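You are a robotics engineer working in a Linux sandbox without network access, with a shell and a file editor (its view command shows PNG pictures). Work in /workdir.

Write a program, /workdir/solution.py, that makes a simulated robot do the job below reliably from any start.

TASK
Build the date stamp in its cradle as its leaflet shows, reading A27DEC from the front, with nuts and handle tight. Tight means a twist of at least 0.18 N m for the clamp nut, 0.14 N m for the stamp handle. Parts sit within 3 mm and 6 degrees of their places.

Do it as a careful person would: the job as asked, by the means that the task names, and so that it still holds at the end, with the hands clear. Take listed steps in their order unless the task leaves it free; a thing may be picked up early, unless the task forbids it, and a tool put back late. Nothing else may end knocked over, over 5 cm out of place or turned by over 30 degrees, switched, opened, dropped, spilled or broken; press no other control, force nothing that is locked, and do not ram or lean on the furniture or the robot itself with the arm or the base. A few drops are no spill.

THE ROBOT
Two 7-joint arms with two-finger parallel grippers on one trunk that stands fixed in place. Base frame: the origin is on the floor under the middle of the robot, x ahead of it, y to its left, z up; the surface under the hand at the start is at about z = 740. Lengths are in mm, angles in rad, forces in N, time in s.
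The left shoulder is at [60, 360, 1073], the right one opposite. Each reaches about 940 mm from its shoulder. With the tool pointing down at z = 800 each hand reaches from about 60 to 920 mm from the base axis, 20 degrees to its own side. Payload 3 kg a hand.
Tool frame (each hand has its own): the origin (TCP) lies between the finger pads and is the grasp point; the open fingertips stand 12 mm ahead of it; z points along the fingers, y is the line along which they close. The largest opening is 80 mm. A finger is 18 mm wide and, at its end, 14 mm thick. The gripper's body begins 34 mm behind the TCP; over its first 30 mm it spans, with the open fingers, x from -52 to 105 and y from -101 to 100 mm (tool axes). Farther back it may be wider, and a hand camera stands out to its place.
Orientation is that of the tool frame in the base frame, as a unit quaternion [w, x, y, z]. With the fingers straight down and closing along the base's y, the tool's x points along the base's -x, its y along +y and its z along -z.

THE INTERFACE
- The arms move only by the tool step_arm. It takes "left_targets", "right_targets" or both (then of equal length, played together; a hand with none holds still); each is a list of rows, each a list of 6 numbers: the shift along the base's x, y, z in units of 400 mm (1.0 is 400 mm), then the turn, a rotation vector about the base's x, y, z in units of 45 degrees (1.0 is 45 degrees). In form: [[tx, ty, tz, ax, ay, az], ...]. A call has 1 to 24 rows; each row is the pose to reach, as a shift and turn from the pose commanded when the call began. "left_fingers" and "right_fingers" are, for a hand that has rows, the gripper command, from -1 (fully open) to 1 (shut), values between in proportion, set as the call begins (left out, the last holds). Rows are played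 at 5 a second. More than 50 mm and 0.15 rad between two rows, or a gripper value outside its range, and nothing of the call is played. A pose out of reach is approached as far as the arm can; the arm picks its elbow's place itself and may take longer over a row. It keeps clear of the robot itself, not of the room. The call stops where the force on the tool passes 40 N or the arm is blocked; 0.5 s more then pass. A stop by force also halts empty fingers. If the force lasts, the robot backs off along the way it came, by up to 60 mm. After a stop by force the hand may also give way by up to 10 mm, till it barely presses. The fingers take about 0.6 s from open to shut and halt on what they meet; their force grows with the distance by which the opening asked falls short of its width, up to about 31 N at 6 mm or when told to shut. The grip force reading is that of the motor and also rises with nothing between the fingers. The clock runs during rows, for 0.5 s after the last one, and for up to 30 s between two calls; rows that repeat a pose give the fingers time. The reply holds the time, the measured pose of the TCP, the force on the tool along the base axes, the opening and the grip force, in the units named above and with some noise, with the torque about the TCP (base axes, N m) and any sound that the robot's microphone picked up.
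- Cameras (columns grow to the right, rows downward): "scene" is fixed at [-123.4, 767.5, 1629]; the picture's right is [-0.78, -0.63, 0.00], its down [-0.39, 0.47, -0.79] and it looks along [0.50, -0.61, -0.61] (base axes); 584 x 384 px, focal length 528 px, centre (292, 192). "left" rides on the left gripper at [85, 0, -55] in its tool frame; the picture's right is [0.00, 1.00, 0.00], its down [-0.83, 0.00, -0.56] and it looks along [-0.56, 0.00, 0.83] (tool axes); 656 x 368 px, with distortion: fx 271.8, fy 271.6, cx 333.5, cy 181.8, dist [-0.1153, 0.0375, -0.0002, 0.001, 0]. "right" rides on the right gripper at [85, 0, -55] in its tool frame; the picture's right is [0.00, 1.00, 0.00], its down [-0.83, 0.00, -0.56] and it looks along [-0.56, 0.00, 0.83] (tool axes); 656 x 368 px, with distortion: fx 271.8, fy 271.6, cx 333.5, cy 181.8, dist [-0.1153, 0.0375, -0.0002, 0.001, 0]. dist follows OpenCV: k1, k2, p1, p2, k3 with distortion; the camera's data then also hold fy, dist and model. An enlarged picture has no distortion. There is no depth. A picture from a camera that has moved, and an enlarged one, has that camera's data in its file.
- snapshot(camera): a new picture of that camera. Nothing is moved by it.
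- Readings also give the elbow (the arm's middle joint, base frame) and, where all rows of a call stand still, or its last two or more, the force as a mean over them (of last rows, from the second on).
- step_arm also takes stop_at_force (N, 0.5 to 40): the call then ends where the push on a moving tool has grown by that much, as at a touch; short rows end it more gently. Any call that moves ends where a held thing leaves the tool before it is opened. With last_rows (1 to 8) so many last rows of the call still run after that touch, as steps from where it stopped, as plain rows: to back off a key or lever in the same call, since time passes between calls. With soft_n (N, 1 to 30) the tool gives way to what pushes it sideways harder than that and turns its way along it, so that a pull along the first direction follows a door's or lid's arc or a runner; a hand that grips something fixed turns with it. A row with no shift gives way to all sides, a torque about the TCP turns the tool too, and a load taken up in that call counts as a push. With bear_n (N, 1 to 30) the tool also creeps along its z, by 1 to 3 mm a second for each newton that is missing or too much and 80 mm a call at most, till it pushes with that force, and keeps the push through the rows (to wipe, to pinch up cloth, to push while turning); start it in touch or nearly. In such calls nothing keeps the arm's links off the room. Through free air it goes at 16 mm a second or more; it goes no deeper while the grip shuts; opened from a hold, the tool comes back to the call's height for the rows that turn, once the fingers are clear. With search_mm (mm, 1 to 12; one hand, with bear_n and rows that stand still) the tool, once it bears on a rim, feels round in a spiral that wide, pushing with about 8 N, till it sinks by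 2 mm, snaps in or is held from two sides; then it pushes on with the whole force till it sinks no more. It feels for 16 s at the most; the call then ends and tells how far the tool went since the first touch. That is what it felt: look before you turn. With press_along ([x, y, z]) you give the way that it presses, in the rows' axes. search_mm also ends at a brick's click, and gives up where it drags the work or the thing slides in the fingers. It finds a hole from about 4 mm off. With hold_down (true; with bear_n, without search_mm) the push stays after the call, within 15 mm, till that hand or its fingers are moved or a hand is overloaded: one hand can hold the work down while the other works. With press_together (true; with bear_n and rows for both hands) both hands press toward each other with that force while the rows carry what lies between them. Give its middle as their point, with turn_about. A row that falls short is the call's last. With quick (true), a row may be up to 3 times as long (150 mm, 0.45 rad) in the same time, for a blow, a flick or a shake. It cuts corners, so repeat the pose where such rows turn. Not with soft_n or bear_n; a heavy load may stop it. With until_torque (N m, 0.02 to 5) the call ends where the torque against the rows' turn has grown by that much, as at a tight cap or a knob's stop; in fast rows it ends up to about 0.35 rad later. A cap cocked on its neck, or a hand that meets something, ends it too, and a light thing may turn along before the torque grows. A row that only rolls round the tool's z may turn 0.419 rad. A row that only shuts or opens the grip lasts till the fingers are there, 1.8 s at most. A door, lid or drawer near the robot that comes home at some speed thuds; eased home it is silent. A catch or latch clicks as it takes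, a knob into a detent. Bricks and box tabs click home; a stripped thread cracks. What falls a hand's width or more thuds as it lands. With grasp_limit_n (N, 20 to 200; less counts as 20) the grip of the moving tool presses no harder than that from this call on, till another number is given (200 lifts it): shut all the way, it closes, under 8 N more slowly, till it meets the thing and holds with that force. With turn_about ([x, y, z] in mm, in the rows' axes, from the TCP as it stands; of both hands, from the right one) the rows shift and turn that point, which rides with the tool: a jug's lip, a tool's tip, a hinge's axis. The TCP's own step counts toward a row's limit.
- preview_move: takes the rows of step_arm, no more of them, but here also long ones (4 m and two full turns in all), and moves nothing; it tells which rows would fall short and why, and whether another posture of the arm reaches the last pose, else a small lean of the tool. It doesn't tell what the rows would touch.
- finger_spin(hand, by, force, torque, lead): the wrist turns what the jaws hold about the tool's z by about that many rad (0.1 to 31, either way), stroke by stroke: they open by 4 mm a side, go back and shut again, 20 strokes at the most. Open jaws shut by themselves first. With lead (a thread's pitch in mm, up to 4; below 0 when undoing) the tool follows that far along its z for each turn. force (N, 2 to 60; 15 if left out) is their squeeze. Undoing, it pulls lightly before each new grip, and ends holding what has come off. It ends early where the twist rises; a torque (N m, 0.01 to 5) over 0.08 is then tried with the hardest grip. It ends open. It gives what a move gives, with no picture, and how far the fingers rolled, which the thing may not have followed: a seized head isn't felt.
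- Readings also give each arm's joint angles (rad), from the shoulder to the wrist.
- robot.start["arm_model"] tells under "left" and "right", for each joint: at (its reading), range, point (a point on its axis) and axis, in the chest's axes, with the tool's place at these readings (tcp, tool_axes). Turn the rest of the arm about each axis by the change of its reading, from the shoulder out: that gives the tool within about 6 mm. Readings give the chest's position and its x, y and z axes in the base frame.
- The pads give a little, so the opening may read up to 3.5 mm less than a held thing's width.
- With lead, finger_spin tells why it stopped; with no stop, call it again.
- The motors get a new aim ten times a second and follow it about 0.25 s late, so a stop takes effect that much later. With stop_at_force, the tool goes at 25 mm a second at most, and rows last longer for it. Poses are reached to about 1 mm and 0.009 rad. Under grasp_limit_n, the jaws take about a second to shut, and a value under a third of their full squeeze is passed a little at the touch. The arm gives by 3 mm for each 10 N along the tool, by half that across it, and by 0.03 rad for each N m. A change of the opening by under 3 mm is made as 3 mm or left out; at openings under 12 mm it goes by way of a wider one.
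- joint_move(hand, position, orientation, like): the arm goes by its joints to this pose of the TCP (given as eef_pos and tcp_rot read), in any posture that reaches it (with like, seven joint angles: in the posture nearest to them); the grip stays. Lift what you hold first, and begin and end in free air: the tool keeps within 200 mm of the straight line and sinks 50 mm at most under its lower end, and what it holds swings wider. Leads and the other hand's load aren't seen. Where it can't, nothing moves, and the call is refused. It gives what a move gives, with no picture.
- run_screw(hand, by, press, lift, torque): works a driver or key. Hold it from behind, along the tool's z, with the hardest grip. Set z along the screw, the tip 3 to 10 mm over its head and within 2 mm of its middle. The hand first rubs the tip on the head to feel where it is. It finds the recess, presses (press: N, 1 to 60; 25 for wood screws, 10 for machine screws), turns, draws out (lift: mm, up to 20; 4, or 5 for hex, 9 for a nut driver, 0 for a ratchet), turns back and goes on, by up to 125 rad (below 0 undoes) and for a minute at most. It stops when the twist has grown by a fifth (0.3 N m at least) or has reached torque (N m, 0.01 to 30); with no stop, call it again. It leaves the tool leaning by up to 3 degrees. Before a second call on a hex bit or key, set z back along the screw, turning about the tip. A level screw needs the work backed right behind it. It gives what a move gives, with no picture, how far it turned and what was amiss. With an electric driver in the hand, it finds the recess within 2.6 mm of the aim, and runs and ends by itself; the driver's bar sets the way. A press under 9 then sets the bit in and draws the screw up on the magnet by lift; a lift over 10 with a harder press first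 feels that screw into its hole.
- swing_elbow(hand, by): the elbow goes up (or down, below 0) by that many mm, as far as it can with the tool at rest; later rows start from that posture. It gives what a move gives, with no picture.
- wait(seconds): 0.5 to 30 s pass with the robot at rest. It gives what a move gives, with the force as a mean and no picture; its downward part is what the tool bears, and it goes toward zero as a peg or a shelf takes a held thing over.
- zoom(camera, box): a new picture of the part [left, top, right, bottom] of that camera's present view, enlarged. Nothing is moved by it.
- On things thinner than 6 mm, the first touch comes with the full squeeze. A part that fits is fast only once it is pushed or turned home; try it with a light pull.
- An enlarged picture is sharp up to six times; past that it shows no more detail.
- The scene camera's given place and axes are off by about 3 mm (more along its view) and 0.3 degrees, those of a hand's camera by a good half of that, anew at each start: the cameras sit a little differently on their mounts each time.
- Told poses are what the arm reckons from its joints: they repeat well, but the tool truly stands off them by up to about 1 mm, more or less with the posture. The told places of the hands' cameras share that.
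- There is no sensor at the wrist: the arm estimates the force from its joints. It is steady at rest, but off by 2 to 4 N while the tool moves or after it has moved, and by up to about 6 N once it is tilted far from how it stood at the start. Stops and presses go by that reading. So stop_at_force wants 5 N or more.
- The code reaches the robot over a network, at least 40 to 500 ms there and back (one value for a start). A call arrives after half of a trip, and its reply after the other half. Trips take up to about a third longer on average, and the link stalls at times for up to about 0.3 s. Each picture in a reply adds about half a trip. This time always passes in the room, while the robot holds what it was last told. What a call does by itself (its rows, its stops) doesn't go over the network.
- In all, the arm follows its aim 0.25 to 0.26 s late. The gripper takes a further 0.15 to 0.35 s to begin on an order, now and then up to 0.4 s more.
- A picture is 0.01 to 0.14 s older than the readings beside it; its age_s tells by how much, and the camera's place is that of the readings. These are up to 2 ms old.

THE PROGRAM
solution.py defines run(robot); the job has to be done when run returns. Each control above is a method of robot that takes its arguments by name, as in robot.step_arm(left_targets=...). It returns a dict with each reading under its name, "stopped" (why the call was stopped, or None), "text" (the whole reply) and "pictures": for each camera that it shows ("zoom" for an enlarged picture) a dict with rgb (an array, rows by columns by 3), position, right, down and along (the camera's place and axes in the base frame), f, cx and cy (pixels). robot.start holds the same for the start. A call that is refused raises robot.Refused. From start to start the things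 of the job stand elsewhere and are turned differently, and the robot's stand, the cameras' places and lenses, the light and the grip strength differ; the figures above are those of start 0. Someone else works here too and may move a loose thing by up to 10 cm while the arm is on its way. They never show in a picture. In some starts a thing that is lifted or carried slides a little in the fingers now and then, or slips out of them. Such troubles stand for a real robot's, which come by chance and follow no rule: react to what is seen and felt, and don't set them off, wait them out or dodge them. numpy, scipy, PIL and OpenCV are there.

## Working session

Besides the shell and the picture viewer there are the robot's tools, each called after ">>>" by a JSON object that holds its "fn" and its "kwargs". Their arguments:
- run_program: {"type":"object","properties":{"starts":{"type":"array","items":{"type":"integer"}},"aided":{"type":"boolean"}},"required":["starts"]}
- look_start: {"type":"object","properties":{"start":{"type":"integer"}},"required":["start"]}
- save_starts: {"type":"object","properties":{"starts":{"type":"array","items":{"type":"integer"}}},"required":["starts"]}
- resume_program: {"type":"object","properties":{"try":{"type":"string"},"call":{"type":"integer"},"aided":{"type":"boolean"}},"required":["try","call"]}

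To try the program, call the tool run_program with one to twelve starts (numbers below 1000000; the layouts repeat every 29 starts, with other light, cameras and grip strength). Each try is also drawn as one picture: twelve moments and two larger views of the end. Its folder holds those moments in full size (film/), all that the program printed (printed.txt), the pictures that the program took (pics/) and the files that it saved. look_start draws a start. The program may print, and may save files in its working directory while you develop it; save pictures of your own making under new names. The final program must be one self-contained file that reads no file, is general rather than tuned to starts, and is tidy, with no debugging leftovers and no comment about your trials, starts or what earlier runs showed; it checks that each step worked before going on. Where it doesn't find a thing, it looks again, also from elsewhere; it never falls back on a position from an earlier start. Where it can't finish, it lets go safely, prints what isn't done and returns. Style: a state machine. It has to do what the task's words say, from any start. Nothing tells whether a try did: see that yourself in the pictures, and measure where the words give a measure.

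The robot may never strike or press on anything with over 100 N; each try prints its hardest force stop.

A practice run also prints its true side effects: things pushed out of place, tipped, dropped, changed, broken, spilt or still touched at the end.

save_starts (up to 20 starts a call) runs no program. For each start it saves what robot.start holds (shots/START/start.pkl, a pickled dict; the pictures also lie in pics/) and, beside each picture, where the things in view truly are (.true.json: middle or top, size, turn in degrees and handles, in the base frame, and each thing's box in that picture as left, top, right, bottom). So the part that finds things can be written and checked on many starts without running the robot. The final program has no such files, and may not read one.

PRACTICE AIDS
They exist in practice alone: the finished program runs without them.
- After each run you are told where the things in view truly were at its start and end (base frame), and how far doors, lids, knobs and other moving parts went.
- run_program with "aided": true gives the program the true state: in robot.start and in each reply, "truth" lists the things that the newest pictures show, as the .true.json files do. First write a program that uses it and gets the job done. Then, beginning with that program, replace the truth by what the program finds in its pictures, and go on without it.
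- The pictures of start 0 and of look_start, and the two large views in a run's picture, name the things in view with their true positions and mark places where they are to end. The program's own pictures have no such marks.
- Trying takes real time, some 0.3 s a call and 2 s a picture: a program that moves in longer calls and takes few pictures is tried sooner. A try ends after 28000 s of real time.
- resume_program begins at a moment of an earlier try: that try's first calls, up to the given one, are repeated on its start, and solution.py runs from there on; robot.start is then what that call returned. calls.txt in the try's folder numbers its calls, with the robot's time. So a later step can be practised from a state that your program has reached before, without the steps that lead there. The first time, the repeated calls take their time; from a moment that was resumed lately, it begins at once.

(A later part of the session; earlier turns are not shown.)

>>> {"fn": "run_program", "kwargs": {"starts": [124,125,126,127,128,129,130,131]}}

```text
start 124: the program ran to its end; ended at 1903 s after 816 calls; force stops 0; side effects: none; picture: runs/041_start124/film.png
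truly, at the start (base frame, mm): type frame middle [862.0, -149.0, 762.0], turned 87.0 degrees; letter a type middle [687.0, 337.0, 756.0], turned -67.0 degrees; figure two type middle [623.0, 130.0, 756.0], turned -121.0 degrees; figure seven type middle [857.0, 188.0, 756.0], turned 66.0 degrees; letter d type middle [557.0, 269.0, 756.0], turned 53.0 degrees; letter e type middle [633.0, 470.0, 756.0], turned -31.0 degrees; letter c type middle [800.0, 172.0, 756.0], turned 156.0 degrees; clear cover middle [615.0, -134.0, 748.0], turned -170.0 degrees; clamp nut middle [799.0, -110.0, 749.0], turned -112.0 degrees; clamp nut middle [795.0, -235.0, 749.0], turned -64.0 degrees; stamp handle middle [780.0, -317.0, 755.0], turned 157.0 degrees; cover rest middle [700.0, -245.0, 746.0], turned -90.0 degrees; figure four type middle [620.0, 270.0, 762.0], turned -90.0 degrees; figure three type middle [620.0, 310.0, 762.0], turned -90.0 degrees; figure holder middle [620.0, 290.0, 749.0], turned -90.0 degrees; letter b type middle [740.0, 330.0, 762.0], turned -90.0 degrees
truly, at the end (base frame, mm): type frame middle [735.0, 25.0, 782.0], turned 90.0 degrees; letter a type middle [735.0, 74.0, 772.0], turned -90.0 degrees; figure two type middle [735.0, 54.0, 772.0], turned -90.0 degrees; figure seven type middle [735.0, 35.0, 772.0], turned -90.0 degrees; letter d type middle [735.0, 15.0, 772.0], turned -89.0 degrees; letter e type middle [735.0, -4.0, 772.0], turned -90.0 degrees; letter c type middle [735.0, -23.0, 772.0], turned -89.0 degrees; clear cover middle [736.0, 25.0, 796.0], turned 90.0 degrees; clamp nut middle [735.0, -48.0, 805.0], turned 110.0 degrees; clamp nut middle [735.0, 98.0, 805.0], turned 7.0 degrees; stamp handle middle [736.0, 25.0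, 832.0], turned -146.0 degrees; figure three type middle [620.0, 310.0, 762.0], turned -90.0 degrees; figure four type middle [620.0, 270.0, 762.0], turned -90.0 degrees; figure holder middle [620.0, 290.0, 749.0], turned -90.0 degrees
The stamp is built.

start 125: the program ran to its end; ended at 1946 s after 857 calls; force stops 0; side effects: none; picture: runs/041_start125/film.png
truly, at the start (base frame, mm): type frame middle [456.0, -366.0, 762.0], turned -77.0 degrees; letter a type middle [472.0, 349.0, 756.0], turned -125.0 degrees; figure two type middle [654.0, 52.0, 756.0], turned 84.0 degrees; figure seven type middle [698.0, 270.0, 756.0], turned -23.0 degrees; letter d type middle [447.0, 138.0, 756.0], turned 13.0 degrees; letter e type middle [727.0, 40.0, 756.0], turned 180.0 degrees; letter c type middle [716.0, 93.0, 756.0], turned -7.0 degrees; clear cover middle [490.0, -151.0, 748.0], turned -109.0 degrees; clamp nut middle [709.0, -229.0, 749.0], turned -153.0 degrees; clamp nut middle [720.0, -294.0, 749.0], turned -86.0 degrees; stamp handle middle [823.0, -392.0, 755.0], turned -67.0 degrees; letter b type middle [640.0, 230.0, 762.0], turned -90.0 degrees; letter holder middle [640.0, 190.0, 749.0], turned -90.0 degrees; figure three type middle [520.0, 210.0, 762.0], turned -90.0 degrees; figure four type middle [520.0, 170.0, 762.0], turned -90.0 degrees; figure holder middle [520.0, 190.0, 749.0], turned -90.0 degrees
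truly, at the end (base frame, mm): type frame middle [635.0, -75.0, 782.0], turned 90.0 degrees; letter a type middle [634.0, -26.0, 772.0], turned -90.0 degrees; figure two type middle [635.0, -45.0, 772.0], turned -90.0 degrees; figure seven type middle [635.0, -65.0, 772.0], turned -90.0 degrees; letter d type middle [635.0, -84.0, 772.0], turned -90.0 degrees; letter e type middle [635.0, -104.0, 772.0], turned -90.0 degrees; letter c type middle [636.0, -124.0, 772.0], turned -90.0 degrees; clear cover middle [635.0, -75.0, 796.0], turned -89.0 degrees; clamp nut middle [635.0, -148.0, 805.0], turned 172.0 degrees; clamp nut middle [635.0, -2.0, 805.0], turned -48.0 degrees; stamp handle middle [635.0, -75.0, 832.0], turned -122.0 degrees; figure three type middle [520.0, 210.0, 762.0], turned -90.0 degrees; figure four type middle [520.0, 170.0, 762.0], turned -90.0 degrees; cover rest middle [600.0, -345.0, 746.0], turned -90.0 degrees; figure holder middle [520.0, 190.0, 749.0], turned -90.0 degrees; letter b type middle [640.0, 230.0, 762.0], turned -90.0 degrees
truly, parts that move: spray bottle trigger turns from 0 (shut) to 20 (open) degrees: -0 at the start, -0 to -0 on the way, -0 at the end
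The stamp is built.

start 126: the program ran to its end; ended at 2364 s after 1015 calls; force stops 0; side effects: none; picture: runs/041_start126/film.png
truly, at the start (base frame, mm): type frame middle [500.0, -299.0, 762.0], turned 96.0 degrees; letter a type middle [761.0, 97.0, 756.0], turned 102.0 degrees; figure two type middle [576.0, 107.0, 756.0], turned 16.0 degrees; figure seven type middle [765.0, 185.0, 756.0], turned -42.0 degrees; letter d type middle [511.0, 326.0, 756.0], turned 43.0 degrees; letter e type middle [428.0, -236.0, 756.0], turned 113.0 degrees; letter c type middle [497.0, 63.0, 756.0], turned -61.0 degrees; clear cover middle [600.0, -102.0, 760.0], turned -122.0 degrees; clamp nut middle [745.0, -176.0, 749.0], turned -94.0 degrees; clamp nut middle [690.0, -316.0, 749.0], turned -78.0 degrees; stamp handle middle [739.0, -507.0, 755.0], turned -38.0 degrees; letter b type middle [640.0, 230.0, 762.0], turned -90.0 degrees; letter holder middle [640.0, 190.0, 749.0], turned -90.0 degrees; figure four type middle [520.0, 170.0, 762.0], turned -90.0 degrees; figure three type middle [520.0, 210.0, 762.0], turned -90.0 degrees; figure holder middle [520.0, 190.0, 749.0], turned -90.0 degrees
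truly, at the end (base frame, mm): type frame middle [635.0, -75.0, 782.0], turned 90.0 degrees; letter a type middle [634.0, -26.0, 772.0], turned -90.0 degrees; figure two type middle [635.0, -45.0, 772.0], turned -90.0 degrees; figure seven type middle [635.0, -65.0, 772.0], turned -89.0 degrees; letter d type middle [635.0, -85.0, 772.0], turned -90.0 degrees; letter e type middle [635.0, -104.0, 772.0], turned -90.0 degrees; letter c type middle [635.0, -124.0, 772.0], turned -90.0 degrees; clear cover middle [634.0, -74.0, 796.0], turned -90.0 degrees; clamp nut middle [635.0, -2.0, 805.0], turned 44.0 degrees; clamp nut middle [635.0, -148.0, 805.0], turned -17.0 degrees; stamp handle middle [634.0, -74.0, 832.0], turned -152.0 degrees; figure three type middle [520.0, 210.0, 762.0], turned -90.0 degrees; figure four type middle [520.0, 170.0, 762.0], turned -90.0 degrees; cover rest middle [600.0, -345.0, 746.0], turned -90.0 degrees; figure holder middle [520.0, 190.0, 749.0], turned -90.0 degrees; letter b type middle [640.0, 230.0, 762.0], turned -90.0 degrees
truly, parts that move: spray bottle trigger turns from 0 (shut) to 20 (open) degrees: -0 at the start, -0 to -0 on the way, -0 at the end
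fit the right clamp nut: the nut is not as it was last seen
The stamp is built.

start 127: the program ran to its end; ended at 1679 s after 819 calls; force stops 0; side effects: none; picture: runs/041_start127/film.png
truly, at the start (base frame, mm): type frame middle [575.0, -463.0, 762.0], turned -153.0 degrees; letter a type middle [575.0, 70.0, 756.0], turned -75.0 degrees; figure two type middle [758.0, 347.0, 756.0], turned 18.0 degrees; figure seven type middle [793.0, 57.0, 756.0], turned 43.0 degrees; letter d type middle [606.0, 24.0, 756.0], turned 75.0 degrees; letter e type middle [493.0, 268.0, 756.0], turned -109.0 degrees; letter c type middle [572.0, -56.0, 756.0], turned -130.0 degrees; clear cover middle [522.0, -221.0, 752.0], turned 168.0 degrees; clamp nut middle [668.0, -240.0, 749.0], turned -10.0 degrees; clamp nut middle [797.0, -380.0, 749.0], turned -105.0 degrees; stamp handle middle [873.0, -339.0, 755.0], turned 126.0 degrees; figure four type middle [570.0, 220.0, 762.0], turned -90.0 degrees; figure three type middle [570.0, 260.0, 762.0], turned -90.0 degrees; figure holder middle [570.0, 240.0, 749.0], turned -90.0 degrees; letter b type middle [690.0, 280.0, 762.0], turned -90.0 degrees; letter holder middle [690.0, 240.0, 749.0], turned -90.0 degrees
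truly, at the end (base frame, mm): type frame middle [685.0, -25.0, 782.0], turned -90.0 degrees; letter a type middle [684.0, 24.0, 772.0], turned -90.0 degrees; figure two type middle [685.0, 4.0, 772.0], turned -89.0 degrees; figure seven type middle [685.0, -15.0, 772.0], turned -89.0 degrees; letter d type middle [685.0, -35.0, 772.0], turned -89.0 degrees; letter e type middle [685.0, -54.0, 772.0], turned -90.0 degrees; letter c type middle [686.0, -74.0, 772.0], turned -90.0 degrees; clear cover middle [685.0, -25.0, 796.0], turned -89.0 degrees; clamp nut middle [685.0, -98.0, 805.0], turned 100.0 degrees; clamp nut middle [685.0, 48.0, 805.0], turned -94.0 degrees; stamp handle middle [685.0, -25.0, 832.0], turned -104.0 degrees; figure three type middle [570.0, 260.0, 762.0], turned -90.0 degrees; figure four type middle [570.0, 220.0, 762.0], turned -90.0 degrees; figure holder middle [570.0, 240.0, 749.0], turned -90.0 degrees; cover rest middle [565.0, -229.0, 746.0], turned -107.0 degrees
The stamp is built.

start 128: the program ran to its end; ended at 1712 s after 778 calls; force stops 0; side effects: none; picture: runs/041_start128/film.png
truly, at the start (base frame, mm): type frame middle [479.0, -228.0, 762.0], turned -121.0 degrees; letter a type middle [726.0, 250.0, 756.0], turned -80.0 degrees; figure two type middle [481.0, 44.0, 756.0], turned -49.0 degrees; figure seven type middle [710.0, 9.0, 756.0], turned -162.0 degrees; letter d type middle [536.0, 87.0, 756.0], turned 47.0 degrees; letter e type middle [694.0, 331.0, 756.0], turned 173.0 degrees; letter c type middle [582.0, 226.0, 756.0], turned 112.0 degrees; clear cover middle [484.0, -76.0, 748.0], turned -171.0 degrees; clamp nut middle [626.0, -201.0, 749.0], turned -78.0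 degrees; clamp nut middle [698.0, -264.0, 749.0], turned -112.0 degrees; stamp handle middle [595.0, -394.0, 776.0], turned -114.0 degrees; letter b type middle [640.0, 280.0, 762.0], turned -90.0 degrees; letter holder middle [640.0, 240.0, 749.0], turned -90.0 degrees; figure four type middle [520.0, 220.0, 762.0], turned -90.0 degrees; figure three type middle [520.0, 260.0, 762.0], turned -90.0 degrees; cover rest middle [600.0, -295.0, 746.0], turned -90.0 degrees
truly, at the end (base frame, mm): type frame middle [635.0, -25.0, 782.0], turned -90.0 degrees; letter a type middle [635.0, 24.0, 772.0], turned -90.0 degrees; figure two type middle [635.0, 5.0, 772.0], turned -90.0 degrees; figure seven type middle [635.0, -15.0, 772.0], turned -89.0 degrees; letter d type middle [635.0, -34.0, 772.0], turned -90.0 degrees; letter e type middle [635.0, -54.0, 772.0], turned -90.0 degrees; letter c type middle [635.0, -73.0, 772.0], turned -90.0 degrees; clear cover middle [636.0, -25.0, 796.0], turned 90.0 degrees; clamp nut middle [635.0, -98.0, 805.0], turned -10.0 degrees; clamp nut middle [635.0, 48.0, 805.0], turned -72.0 degrees; stamp handle middle [636.0, -25.0, 832.0], turned -44.0 degrees; figure three type middle [520.0, 260.0, 762.0], turned -90.0 degrees; figure four type middle [520.0, 220.0, 762.0], turned -90.0 degrees; figure holder middle [520.0, 240.0, 749.0], turned -90.0 degrees; cover rest middle [600.0, -295.0, 746.0], turned -90.0 degrees; letter b type middle [640.0, 280.0, 762.0], turned -90.0 degrees
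The stamp is built.

start 129: the program ran to its end; ended at 1466 s after 713 calls; force stops 0; side effects: none; picture: runs/041_start129/film.png
truly, at the start (base frame, mm): type frame middle [550.0, -121.0, 762.0], turned -97.0 degrees; letter a type middle [819.0, 91.0, 756.0], turned 164.0 degrees; figure two type middle [786.0, 209.0, 756.0], turned 112.0 degrees; figure seven type middle [520.0, 39.0, 756.0], turned -103.0 degrees; letter d type middle [489.0, -83.0, 756.0], turned -175.0 degrees; letter e type middle [815.0, -33.0, 756.0], turned -41.0 degrees; letter c type middle [558.0, 78.0, 756.0], turned -65.0 degrees; clear cover middle [684.0, -260.0, 760.0], turned 79.0 degrees; clamp nut middle [749.0, -269.0, 749.0], turned -74.0 degrees; clamp nut middle [770.0, -339.0, 749.0], turned -28.0 degrees; stamp handle middle [696.0, -468.0, 776.0], turned -116.0 degrees; letter b type middle [690.0, 230.0, 762.0], turned -90.0 degrees; letter holder middle [690.0, 190.0, 749.0], turned -90.0 degrees; figure four type middle [570.0, 170.0, 762.0], turned -90.0 degrees; figure three type middle [570.0, 210.0, 762.0], turned -90.0 degrees; figure holder middle [570.0, 190.0, 749.0], turned -90.0 degrees
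truly, at the end (base frame, mm): type frame middle [685.0, -75.0, 782.0], turned -90.0 degrees; letter a type middle [684.0, -26.0, 772.0], turned -90.0 degrees; figure two type middle [685.0, -45.0, 772.0], turned -90.0 degrees; figure seven type middle [685.0, -65.0, 772.0], turned -90.0 degrees; letter d type middle [685.0, -85.0, 772.0], turned -89.0 degrees; letter e type middle [685.0, -104.0, 772.0], turned -90.0 degrees; letter c type middle [686.0, -124.0, 772.0], turned -90.0 degrees; clear cover middle [685.0, -75.0, 796.0], turned 90.0 degrees; clamp nut middle [685.0, -148.0, 805.0], turned 21.0 degrees; clamp nut middle [685.0, -2.0, 805.0], turned -59.0 degrees; stamp handle middle [685.0, -75.0, 832.0], turned -51.0 degrees; figure three type middle [570.0, 210.0, 762.0], turned -90.0 degrees; figure four type middle [570.0, 170.0, 762.0], turned -90.0 degrees; figure holder middle [570.0, 190.0, 749.0], turned -90.0 degrees; cover rest middle [650.0, -345.0, 746.0], turned -90.0 degrees
The stamp is built.

start 130: the program ran to its end; ended at 1523 s after 798 calls; force stops 0; side effects: none; picture: runs/041_start130/film.png
truly, at the start (base frame, mm): type frame middle [496.0, -232.0, 762.0], turned 106.0 degrees; letter a type middle [527.0, -98.0, 756.0], turned -90.0 degrees; figure two type middle [552.0, 334.0, 756.0], turned 12.0 degrees; figure seven type middle [461.0, 72.0, 756.0], turned -174.0 degrees; letter d type middle [452.0, 149.0, 756.0], turned 94.0 degrees; letter e type middle [575.0, -124.0, 756.0], turned -126.0 degrees; letter c type middle [519.0, 37.0, 756.0], turned -172.0 degrees; clear cover middle [612.0, -311.0, 760.0], turned -107.0 degrees; clamp nut middle [707.0, -238.0, 749.0], turned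 -58.0 degrees; clamp nut middle [792.0, -229.0, 749.0], turned -74.0 degrees; stamp handle middle [832.0, -397.0, 755.0], turned 139.0 degrees; letter b type middle [640.0, 230.0, 762.0], turned -90.0 degrees; letter holder middle [640.0, 190.0, 749.0], turned -90.0 degrees; figure three type middle [520.0, 210.0, 762.0], turned -90.0 degrees; figure four type middle [520.0, 170.0, 762.0], turned -90.0 degrees; figure holder middle [520.0, 190.0, 749.0], turned -90.0 degrees
truly, at the end (base frame, mm): type frame middle [635.0, -75.0, 782.0], turned 90.0 degrees; letter a type middle [635.0, -26.0, 772.0], turned -90.0 degrees; figure two type middle [635.0, -45.0, 772.0], turned -90.0 degrees; figure seven type middle [635.0, -65.0, 772.0], turned -90.0 degrees; letter d type middle [635.0, -84.0, 772.0], turned -90.0 degrees; letter e type middle [635.0, -104.0, 772.0], turned -90.0 degrees; letter c type middle [635.0, -123.0, 772.0], turned -90.0 degrees; clear cover middle [636.0, -75.0, 796.0], turned -90.0 degrees; clamp nut middle [635.0, -148.0, 805.0], turned -98.0 degrees; clamp nut middle [635.0, -2.0, 805.0], turned 43.0 degrees; stamp handle middle [636.0, -75.0, 832.0], turned 11.0 degrees; figure three type middle [520.0, 210.0, 762.0], turned -90.0 degrees; figure four type middle [520.0, 170.0, 762.0], turned -90.0 degrees; figure holder middle [520.0, 190.0, 749.0], turned -90.0 degrees; cover rest middle [624.0, -350.0, 746.0], turned -102.0 degrees; letter b type middle [640.0, 230.0, 762.0], turned -90.0 degrees
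truly, parts that move: spray bottle trigger turns from 0 (shut) to 20 (open) degrees: -0 at the start, -0 to -0 on the way, -0 at the end
The stamp is built.

start 131: the program ran to its end; ended at 1498 s after 713 calls; force stops 0; side effects: none; picture: runs/041_start131/film.png
truly, at the start (base frame, mm): type frame middle [786.0, -465.0, 762.0], turned 102.0 degrees; letter a type middle [499.0, 325.0, 756.0], turned 77.0 degrees; figure two type middle [581.0, 314.0, 756.0], turned 39.0 degrees; figure seven type middle [466.0, 103.0, 756.0], turned 3.0 degrees; letter d type middle [681.0, 349.0, 756.0], turned -37.0 degrees; letter e type middle [455.0, 220.0, 756.0], turned -36.0 degrees; letter c type middle [737.0, -59.0, 756.0], turned 130.0 degrees; clear cover middle [497.0, -270.0, 748.0], turned 85.0 degrees; clamp nut middle [769.0, -132.0, 749.0], turned -80.0 degrees; clamp nut middle [733.0, -270.0, 749.0], turned -71.0 degrees; stamp handle middle [638.0, -476.0, 755.0], turned 5.0 degrees; letter b type middle [640.0, 230.0, 762.0], turned -90.0 degrees; letter holder middle [640.0, 190.0, 749.0], turned -90.0 degrees; figure three type middle [520.0, 210.0, 762.0], turned -90.0 degrees; figure four type middle [520.0, 170.0, 762.0], turned -90.0 degrees; cover rest middle [600.0, -345.0, 746.0], turned -90.0 degrees
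truly, at the end (base frame, mm): type frame middle [635.0, -75.0, 782.0], turned 90.0 degrees; letter a type middle [634.0, -27.0, 772.0], turned -90.0 degrees; figure two type middle [635.0, -46.0, 772.0], turned -90.0 degrees; figure seven type middle [635.0, -65.0, 772.0], turned -90.0 degrees; letter d type middle [635.0, -85.0, 772.0], turned -89.0 degrees; letter e type middle [635.0, -105.0, 772.0], turned -90.0 degrees; letter c type middle [636.0, -124.0, 772.0], turned -90.0 degrees; clear cover middle [635.0, -76.0, 796.0], turned 90.0 degrees; clamp nut middle [635.0, -148.0, 805.0], turned -38.0 degrees; clamp nut middle [635.0, -2.0, 805.0], turned 41.0 degrees; stamp handle middle [635.0, -76.0, 832.0], turned -86.0 degrees; figure three type middle [520.0, 210.0, 762.0], turned -90.0 degrees; figure four type middle [520.0, 170.0, 762.0], turned -90.0 degrees; figure holder middle [520.0, 190.0, 749.0], turned -90.0 degrees; cover rest middle [600.0, -345.0, 746.0], turned -90.0 degrees; letter b type middle [640.0, 230.0, 762.0], turned -90.0 degrees
truly, parts that move: spray bottle trigger turns from 0 (shut) to 20 (open) degrees: -0 at the start, -0 to -0 on the way, -0 at the end
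The stamp is built.
```

View /workdir/runs/041_start126/film.png

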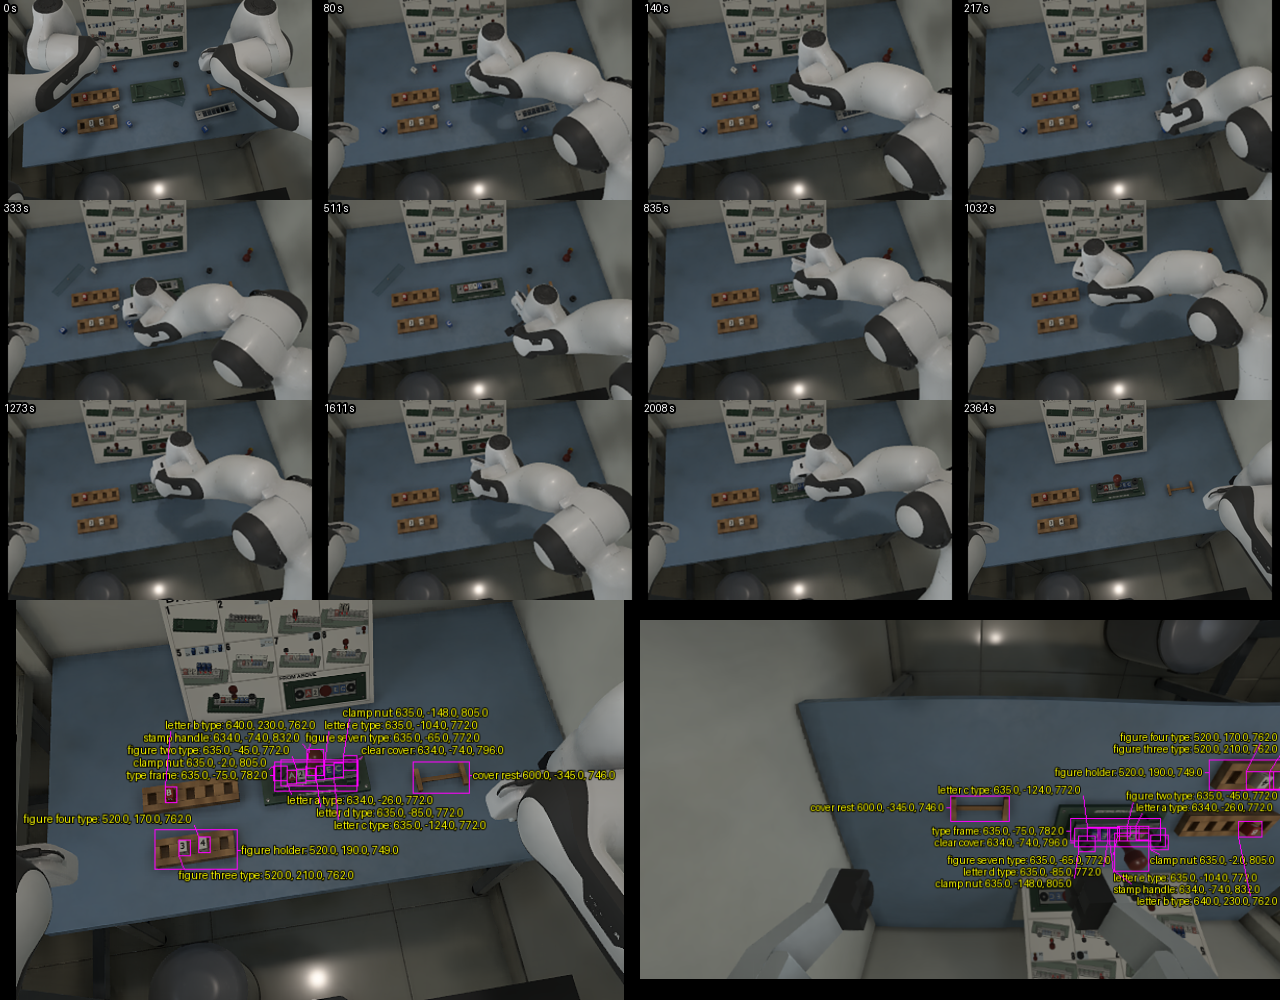

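```bash
cd /workdir; ls runs/041_start126; cat runs/041_start126/printed.txt; tail -30 runs/041_start126/calls.txt | cut -c1-220
```

```text
calls.txt
film
film.png
pics
printed.txt
solution.py
fit the right clamp nut: the nut is not as it was last seen
The stamp is built.
986 2315.7 s step_arm
987 2315.9 s zoom
988 2316.4 s zoom
989 2318.3 s step_arm
990 2321.6 s step_arm
991 2323.8 s step_arm
992 2324.9 s step_arm
993 2338.3 s finger_spin
994 2339.7 s step_arm
995 2341.4 s step_arm
996 2341.6 s zoom
997 2342.1 s zoom
998 2343.7 s step_arm
999 2345.4 s joint_move
1000 2347.3 s joint_move
1001 2349.0 s joint_move
1002 2350.9 s joint_move
1003 2352.7 s joint_move
1004 2354.2 s step_arm
1005 2354.3 s zoom
1006 2354.7 s zoom
1007 2355.3 s zoom
1008 2355.7 s zoom
1009 2356.2 s zoom
1010 2356.6 s zoom
1011 2357.1 s zoom
1012 2359.0 s joint_move
1013 2361.3 s joint_move
1014 2362.8 s joint_move
1015 2364.4 s step_arm
```

>>> {"fn": "run_program", "kwargs": {"starts": [132,133,134,135,136,137,138,139]}}

```text
start 132: the program ran to its end; ended at 1995 s after 882 calls; force stops 0; side effects: none; picture: runs/042_start132/film.png
truly, at the start (base frame, mm): type frame middle [597.0, -383.0, 762.0], turned 83.0 degrees; letter a type middle [820.0, 160.0, 756.0], turned 67.0 degrees; figure two type middle [849.0, 369.0, 756.0], turned 118.0 degrees; figure seven type middle [682.0, 180.0, 756.0], turned 134.0 degrees; letter d type middle [569.0, 31.0, 756.0], turned 1.0 degrees; letter e type middle [672.0, 350.0, 756.0], turned -149.0 degrees; letter c type middle [535.0, 378.0, 756.0], turned 171.0 degrees; clear cover middle [679.0, -5.0, 759.0], turned -34.0 degrees; clamp nut middle [748.0, -190.0, 749.0], turned 114.0 degrees; clamp nut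 middle [798.0, -232.0, 749.0], turned -91.0 degrees; stamp handle middle [843.0, -422.0, 755.0], turned 160.0 degrees; figure four type middle [620.0, 220.0, 762.0], turned -90.0 degrees; figure three type middle [620.0, 260.0, 762.0], turned -90.0 degrees; figure holder middle [620.0, 240.0, 749.0], turned -90.0 degrees; cover rest middle [700.0, -295.0, 746.0], turned -90.0 degrees; letter holder middle [740.0, 240.0, 749.0], turned -90.0 degrees
truly, at the end (base frame, mm): type frame middle [735.0, -25.0, 782.0], turned 90.0 degrees; letter a type middle [735.0, 24.0, 772.0], turned -90.0 degrees; figure two type middle [735.0, 4.0, 772.0], turned -90.0 degrees; figure seven type middle [735.0, -15.0, 772.0], turned -90.0 degrees; letter d type middle [735.0, -34.0, 772.0], turned -90.0 degrees; letter e type middle [735.0, -54.0, 772.0], turned -90.0 degrees; letter c type middle [735.0, -74.0, 772.0], turned -90.0 degrees; clear cover middle [735.0, -25.0, 796.0], turned -90.0 degrees; clamp nut middle [735.0, -98.0, 805.0], turned 59.0 degrees; clamp nut middle [735.0, 48.0, 805.0], turned 37.0 degrees; stamp handle middle [735.0, -25.0, 832.0], turned -145.0 degrees; figure three type middle [620.0, 260.0, 762.0], turned -90.0 degrees; figure four type middle [620.0, 220.0, 762.0], turned -90.0 degrees; figure holder middle [620.0, 240.0, 749.0], turned -90.0 degrees
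fit the type C: the part met something before the table
The stamp is built.

start 133: the program ran to its end; ended at 2247 s after 924 calls; force stops 0; side effects: none; picture: runs/042_start133/film.png
truly, at the start (base frame, mm): type frame middle [424.0, -189.0, 762.0], turned 90.0 degrees; letter a type middle [530.0, 132.0, 756.0], turned 91.0 degrees; figure two type middle [668.0, 54.0, 756.0], turned -126.0 degrees; figure seven type middle [459.0, -17.0, 756.0], turned -66.0 degrees; letter d type middle [698.0, -150.0, 756.0], turned 88.0 degrees; letter e type middle [675.0, 236.0, 756.0], turned -106.0 degrees; letter c type middle [689.0, 377.0, 756.0], turned 119.0 degrees; clear cover middle [526.0, -51.0, 756.0], turned 97.0 degrees; clamp nut middle [753.0, -168.0, 749.0], turned -54.0 degrees; clamp nut middle [650.0, -220.0, 749.0], turned -68.0 degrees; stamp handle middle [732.0, -245.0, 755.0], turned 1.0 degrees; cover rest middle [550.0, -295.0, 746.0], turned -90.0 degrees; date stamp leaflet middle [840.0, 86.0, 873.0], turned -95.0 degrees; letter b type middle [590.0, 280.0, 762.0], turned -90.0 degrees; letter holder middle [590.0, 240.0, 749.0], turned -90.0 degrees; figure four type middle [470.0, 220.0, 762.0], turned -90.0 degrees
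truly, at the end (base frame, mm): type frame middle [585.0, -25.0, 782.0], turned 90.0 degrees; letter a type middle [585.0, 24.0, 772.0], turned -90.0 degrees; figure two type middle [585.0, 4.0, 772.0], turned -90.0 degrees; figure seven type middle [585.0, -15.0, 772.0], turned -90.0 degrees; letter d type middle [585.0, -35.0, 772.0], turned -90.0 degrees; letter e type middle [585.0, -55.0, 772.0], turned -90.0 degrees; letter c type middle [585.0, -74.0, 772.0], turned -90.0 degrees; clear cover middle [586.0, -26.0, 796.0], turned 90.0 degrees; clamp nut middle [585.0, 48.0, 805.0], turned 71.0 degrees; clamp nut middle [585.0, -98.0, 805.0], turned -97.0 degrees; stamp handle middle [586.0, -26.0, 832.0], turned 9.0 degrees; figure three type middle [470.0, 260.0, 762.0], turned -90.0 degrees; figure four type middle [470.0, 220.0, 762.0], turned -90.0 degrees; figure holder middle [470.0, 240.0, 749.0], turned -90.0 degrees; cover rest middle [550.0, -295.0, 746.0], turned -90.0 degrees; letter b type middle [590.0, 280.0, 762.0], turned -90.0 degrees
The stamp is built.

start 134: the program ran to its end; ended at 1542 s after 779 calls; force stops 0; side effects: none; picture: runs/042_start134/film.png
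truly, at the start (base frame, mm): type frame middle [513.0, -241.0, 762.0], turned -9.0 degrees; letter a type middle [697.0, 192.0, 756.0], turned 76.0 degrees; figure two type middle [699.0, 141.0, 756.0], turned -159.0 degrees; figure seven type middle [444.0, 54.0, 748.0], turned -112.0 degrees; letter d type middle [596.0, 313.0, 756.0], turned -161.0 degrees; letter e type middle [411.0, 146.0, 756.0], turned 50.0 degrees; letter c type middle [455.0, 284.0, 756.0], turned 137.0 degrees; clear cover middle [500.0, -81.0, 748.0], turned -138.0 degrees; clamp nut middle [759.0, -189.0, 749.0], turned -51.0 degrees; clamp nut middle [721.0, -305.0, 749.0], turned -82.0 degrees; stamp handle middle [800.0, -383.0, 755.0], turned 136.0 degrees; cover rest middle [600.0, -345.0, 746.0], turned -90.0 degrees; letter b type middle [640.0, 230.0, 762.0], turned -90.0 degrees; letter holder middle [640.0, 190.0, 749.0], turned -90.0 degrees; figure three type middle [506.0, 129.0, 762.0], turned -89.0 degrees; figure four type middle [506.0, 89.0, 762.0], turned -89.0 degrees
truly, at the end (base frame, mm): type frame middle [635.0, -75.0, 782.0], turned 90.0 degrees; letter a type middle [636.0, -26.0, 772.0], turned -90.0 degrees; figure two type middle [636.0, -45.0, 772.0], turned -90.0 degrees; figure seven type middle [636.0, -65.0, 772.0], turned -90.0 degrees; letter d type middle [636.0, -85.0, 772.0], turned -90.0 degrees; letter e type middle [636.0, -104.0, 772.0], turned -90.0 degrees; letter c type middle [636.0, -123.0, 772.0], turned -90.0 degrees; clear cover middle [636.0, -75.0, 796.0], turned -90.0 degrees; clamp nut middle [756.0, -195.0, 751.0], turned -47.0 degrees; clamp nut middle [722.0, -304.0, 749.0], turned -83.0 degrees; stamp handle middle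 [800.0, -383.0, 755.0], turned 136.0 degrees; cover rest middle [600.0, -345.0, 746.0], turned -90.0 degrees; figure three type middle [506.0, 129.0, 762.0], turned -89.0 degrees; letter b type middle [640.0, 230.0, 762.0], turned -90.0 degrees
fit the clear cover: stopped in row 5 (left hand): the held thing left the tool; the commanded pose is now the measured one
fit the right clamp nut: the nut cannot be taken as it lies
fit the right clamp nut: the nut cannot be taken as it lies
fit the right clamp nut: the nut cannot be taken as it lies
fit the right clamp nut: the nut cannot be taken as it lies
fit the right clamp nut: the nut cannot be taken as it lies
fit the right clamp nut: the nut cannot be taken as it lies
fit the right clamp nut: the nut cannot be taken as it lies
fit the right clamp nut: the nut cannot be taken as it lies
Not done: fit the right clamp nut, run down the right clamp nut, fit the left clamp nut, run down the left clamp nut, tighten the left clamp nut, fit the stamp handle, run down the stamp handle, tighten the stamp handle.

start 135: the program ran to its end; ended at 1764 s after 847 calls; force stops 0; side effects: none; picture: runs/042_start135/film.png
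truly, at the start (base frame, mm): type frame middle [624.0, -140.0, 762.0], turned -51.0 degrees; letter a type middle [821.0, 54.0, 756.0], turned -29.0 degrees; figure two type middle [617.0, -27.0, 756.0], turned -86.0 degrees; figure seven type middle [605.0, 75.0, 756.0], turned 79.0 degrees; letter d type middle [616.0, 131.0, 756.0], turned -71.0 degrees; letter e type middle [678.0, 143.0, 756.0], turned -48.0 degrees; letter c type middle [739.0, 415.0, 756.0], turned 141.0 degrees; clear cover middle [612.0, -397.0, 748.0], turned -29.0 degrees; clamp nut middle [734.0, -197.0, 749.0], turned 19.0 degrees; clamp nut middle [737.0, -364.0, 749.0], turned 114.0 degrees; stamp handle middle [830.0, -468.0, 755.0], turned -65.0 degrees; figure four type middle [620.0, 220.0, 762.0], turned -90.0 degrees; figure three type middle [620.0, 260.0, 762.0], turned -90.0 degrees; figure holder middle [620.0, 240.0, 749.0], turned -90.0 degrees; letter holder middle [740.0, 240.0, 749.0], turned -90.0 degrees; letter b type middle [740.0, 280.0, 762.0], turned -90.0 degrees
truly, at the end (base frame, mm): type frame middle [735.0, -25.0, 782.0], turned -90.0 degrees; letter a type middle [734.0, 24.0, 772.0], turned -90.0 degrees; figure two type middle [735.0, 4.0, 772.0], turned -90.0 degrees; figure seven type middle [735.0, -15.0, 772.0], turned -89.0 degrees; letter d type middle [735.0, -35.0, 772.0], turned -90.0 degrees; letter e type middle [735.0, -54.0, 772.0], turned -90.0 degrees; letter c type middle [735.0, -74.0, 772.0], turned -90.0 degrees; clear cover middle [736.0, -25.0, 796.0], turned 90.0 degrees; clamp nut middle [735.0, -98.0, 805.0], turned 78.0 degrees; clamp nut middle [735.0, 48.0, 805.0], turned 161.0 degrees; stamp handle middle [736.0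, -25.0, 832.0], turned -125.0 degrees; figure three type middle [620.0, 260.0, 762.0], turned -90.0 degrees; figure four type middle [620.0, 220.0, 762.0], turned -90.0 degrees; cover rest middle [642.0, -322.0, 746.0], turned -86.0 degrees; figure holder middle [620.0, 240.0, 749.0], turned -90.0 degrees
fit the clear cover: the part is not seen clearly in the fingers
fit the clear cover: the part is not seen clearly in the fingers
fit the stamp handle: stopped in row 5 (right hand): the held thing left the tool; the commanded pose is now the measured one
The stamp is built.

start 136: the program ran to its end; ended at 1970 s after 942 calls; force stops 0; side effects: none; picture: runs/042_start136/film.png
truly, at the start (base frame, mm): type frame middle [556.0, -338.0, 762.0], turned -95.0 degrees; letter a type middle [569.0, 373.0, 756.0], turned -150.0 degrees; figure two type middle [512.0, 58.0, 756.0], turned 62.0 degrees; figure seven type middle [832.0, 144.0, 756.0], turned 174.0 degrees; letter d type middle [492.0, 183.0, 756.0], turned 90.0 degrees; letter e type middle [516.0, -118.0, 756.0], turned 21.0 degrees; letter c type middle [629.0, 72.0, 756.0], turned -156.0 degrees; clear cover middle [654.0, -59.0, 760.0], turned -12.0 degrees; clamp nut middle [713.0, -278.0, 749.0], turned 179.0 degrees; clamp nut middle [761.0, -307.0, 749.0], turned 166.0 degrees; stamp handle middle [814.0, -476.0, 755.0], turned 105.0 degrees; figure four type middle [570.0, 170.0, 762.0], turned -90.0 degrees; figure three type middle [570.0, 210.0, 762.0], turned -90.0 degrees; cover rest middle [650.0, -345.0, 746.0], turned -90.0 degrees; figure holder middle [570.0, 190.0, 749.0], turned -90.0 degrees; letter b type middle [690.0, 230.0, 762.0], turned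 -90.0 degrees
truly, at the end (base frame, mm): type frame middle [685.0, -75.0, 782.0], turned -90.0 degrees; letter a type middle [684.0, -26.0, 772.0], turned -89.0 degrees; figure two type middle [685.0, -46.0, 772.0], turned -89.0 degrees; figure seven type middle [685.0, -65.0, 772.0], turned -89.0 degrees; letter d type middle [685.0, -85.0, 772.0], turned -89.0 degrees; letter e type middle [685.0, -104.0, 772.0], turned -89.0 degrees; letter c type middle [685.0, -124.0, 772.0], turned -90.0 degrees; clear cover middle [685.0, -74.0, 796.0], turned -90.0 degrees; clamp nut middle [685.0, -148.0, 805.0], turned -95.0 degrees; clamp nut middle [685.0, -2.0, 805.0], turned 171.0 degrees; stamp handle middle [685.0, -74.0, 832.0], turned -179.0 degrees; figure three type middle [570.0, 210.0, 762.0], turned -90.0 degrees; figure four type middle [570.0, 170.0, 762.0], turned -90.0 degrees; figure holder middle [570.0, 190.0, 749.0], turned -90.0 degrees; cover rest middle [650.0, -345.0, 746.0], turned -90.0 degrees
truly, parts that move: spray bottle trigger turns from 0 (shut) to 20 (open) degrees: -0 at the start, -0 to -0 on the way, -0 at the end
fit the type A: stopped (left hand): the held thing left the tool; the commanded pose is now the measured one
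fit the type A: the type cannot be taken as it lies
The stamp is built.

start 137: the program ran to its end; ended at 1738 s after 904 calls; force stops 0; side effects: none; picture: runs/042_start137/film.png
truly, at the start (base frame, mm): type frame middle [590.0, -261.0, 762.0], turned 95.0 degrees; letter a type middle [816.0, 11.0, 756.0], turned 93.0 degrees; figure two type middle [549.0, 290.0, 756.0], turned 54.0 degrees; figure seven type middle [537.0, 141.0, 756.0], turned 15.0 degrees; letter d type middle [546.0, -5.0, 756.0], turned 26.0 degrees; letter e type middle [606.0, -20.0, 756.0], turned 68.0 degrees; letter c type middle [807.0, 265.0, 756.0], turned -172.0 degrees; clear cover middle [679.0, -138.0, 759.0], turned 104.0 degrees; clamp nut middle [812.0, -127.0, 749.0], turned -91.0 degrees; clamp nut middle [813.0, -343.0, 749.0], turned 46.0 degrees; stamp handle middle [715.0, -437.0, 755.0], turned 70.0 degrees; figure four type middle [620.0, 220.0, 762.0], turned -90.0 degrees; figure three type middle [620.0, 260.0, 762.0], turned -90.0 degrees; figure holder middle [620.0, 240.0, 749.0], turned -90.0 degrees; letter b type middle [740.0, 280.0, 762.0], turned -90.0 degrees; letter holder middle [740.0, 240.0, 749.0], turned -90.0 degrees
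truly, at the end (base frame, mm): type frame middle [735.0, -25.0, 782.0], turned 90.0 degrees; letter a type middle [735.0, 24.0, 772.0], turned -90.0 degrees; figure two type middle [735.0, 4.0, 772.0], turned -90.0 degrees; figure seven type middle [735.0, -15.0, 772.0], turned -90.0 degrees; letter d type middle [735.0, -35.0, 772.0], turned -90.0 degrees; letter e type middle [735.0, -54.0, 772.0], turned -90.0 degrees; letter c type middle [735.0, -74.0, 772.0], turned -90.0 degrees; clear cover middle [735.0, -25.0, 796.0], turned 90.0 degrees; clamp nut middle [735.0, 48.0, 805.0], turned -78.0 degrees; clamp nut middle [735.0, -98.0, 805.0], turned 65.0 degrees; stamp handle middle [735.0, -25.0, 832.0], turned 172.0 degrees; figure three type middle [620.0, 260.0, 762.0], turned -90.0 degrees; figure four type middle [620.0, 220.0, 762.0], turned -90.0 degrees; figure holder middle [620.0, 240.0, 749.0], turned -90.0 degrees
truly, parts that move: spray bottle trigger turns from 0 (shut) to 20 (open) degrees: -0 at the start, -0 to -0 on the way, -0 at the end
The stamp is built.

start 138: the program ran to its end; ended at 1721 s after 837 calls; force stops 0; side effects: none; picture: runs/042_start138/film.png
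truly, at the start (base frame, mm): type frame middle [439.0, -330.0, 762.0], turned -55.0 degrees; letter a type middle [746.0, 193.0, 756.0], turned -129.0 degrees; figure two type middle [678.0, 111.0, 756.0], turned -79.0 degrees; figure seven type middle [449.0, -180.0, 756.0], turned -8.0 degrees; letter d type middle [669.0, 343.0, 756.0], turned 55.0 degrees; letter e type middle [511.0, 355.0, 756.0], turned 87.0 degrees; letter c type middle [392.0, 33.0, 756.0], turned 46.0 degrees; clear cover middle [567.0, -368.0, 755.0], turned 72.0 degrees; clamp nut middle [622.0, -207.0, 749.0], turned -118.0 degrees; clamp nut middle [669.0, -340.0, 749.0], turned -162.0 degrees; stamp handle middle [733.0, -380.0, 755.0], turned 101.0 degrees; letter holder middle [590.0, 240.0, 749.0], turned -90.0 degrees; figure four type middle [470.0, 220.0, 762.0], turned -90.0 degrees; letter b type middle [590.0, 280.0, 762.0], turned -90.0 degrees; figure three type middle [470.0, 260.0, 762.0], turned -90.0 degrees; figure holder middle [470.0, 240.0, 749.0], turned -90.0 degrees
truly, at the end (base frame, mm): type frame middle [585.0, -25.0, 782.0], turned -90.0 degrees; letter a type middle [584.0, 24.0, 772.0], turned -90.0 degrees; figure two type middle [585.0, 4.0, 772.0], turned -90.0 degrees; figure seven type middle [585.0, -15.0, 772.0], turned -90.0 degrees; letter d type middle [585.0, -35.0, 772.0], turned -90.0 degrees; letter e type middle [585.0, -55.0, 772.0], turned -90.0 degrees; letter c type middle [585.0, -74.0, 772.0], turned -90.0 degrees; clear cover middle [585.0, -25.0, 796.0], turned -89.0 degrees; clamp nut middle [585.0, -98.0, 805.0], turned -47.0 degrees; clamp nut middle [585.0, 48.0, 805.0], turned -139.0 degrees; stamp handle middle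 [585.0, -25.0, 832.0], turned 42.0 degrees; figure three type middle [470.0, 260.0, 762.0], turned -90.0 degrees; figure four type middle [470.0, 220.0, 762.0], turned -90.0 degrees; figure holder middle [470.0, 240.0, 749.0], turned -90.0 degrees; letter b type middle [590.0, 280.0, 762.0], turned -90.0 degrees; cover rest middle [550.0, -245.0, 746.0], turned -92.0 degrees
fit the type E: stopped (left hand): the held thing left the tool; the commanded pose is now the measured one
fit the clear cover: the part is not seen clearly in the fingers
The stamp is built.

start 139: the program ran to its end; ended at 1491 s after 744 calls; force stops 0; side effects: none; picture: runs/042_start139/film.png
truly, at the start (base frame, mm): type frame middle [537.0, -330.0, 762.0], turned 91.0 degrees; letter a type middle [761.0, 348.0, 756.0], turned -98.0 degrees; figure two type middle [495.0, -53.0, 756.0], turned -107.0 degrees; figure seven type middle [756.0, -98.0, 756.0], turned -99.0 degrees; letter d type middle [818.0, 40.0, 756.0], turned -69.0 degrees; letter e type middle [488.0, 136.0, 756.0], turned -111.0 degrees; letter c type middle [616.0, 331.0, 756.0], turned 40.0 degrees; clear cover middle [550.0, -202.0, 748.0], turned 177.0 degrees; clamp nut middle [822.0, -175.0, 749.0], turned -147.0 degrees; clamp nut middle [728.0, -323.0, 749.0], turned 18.0 degrees; stamp handle middle [797.0, -295.0, 776.0], turned -64.0 degrees; figure four type middle [570.0, 170.0, 762.0], turned -90.0 degrees; figure three type middle [570.0, 210.0, 762.0], turned -90.0 degrees; figure holder middle [570.0, 190.0, 749.0], turned -90.0 degrees; letter b type middle [690.0, 230.0, 762.0], turned -90.0 degrees; letter holder middle [690.0, 190.0, 749.0], turned -90.0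 degrees
truly, at the end (base frame, mm): type frame middle [685.0, -75.0, 782.0], turned 90.0 degrees; letter a type middle [685.0, -26.0, 772.0], turned -90.0 degrees; figure two type middle [685.0, -46.0, 772.0], turned -90.0 degrees; figure seven type middle [685.0, -65.0, 772.0], turned -90.0 degrees; letter d type middle [685.0, -85.0, 772.0], turned -90.0 degrees; letter e type middle [685.0, -104.0, 772.0], turned -90.0 degrees; letter c type middle [686.0, -124.0, 772.0], turned -90.0 degrees; clear cover middle [685.0, -75.0, 796.0], turned -90.0 degrees; clamp nut middle [685.0, -148.0, 805.0], turned -105.0 degrees; clamp nut middle [685.0, -2.0, 805.0], turned 32.0 degrees; stamp handle middle [685.0, -75.0, 832.0], turned 0.0 degrees; figure three type middle [570.0, 210.0, 762.0], turned -90.0 degrees; figure four type middle [570.0, 170.0, 762.0], turned -90.0 degrees; figure holder middle [570.0, 190.0, 749.0], turned -90.0 degrees; cover rest middle [650.0, -345.0, 746.0], turned -90.0 degrees
The stamp is built.
```

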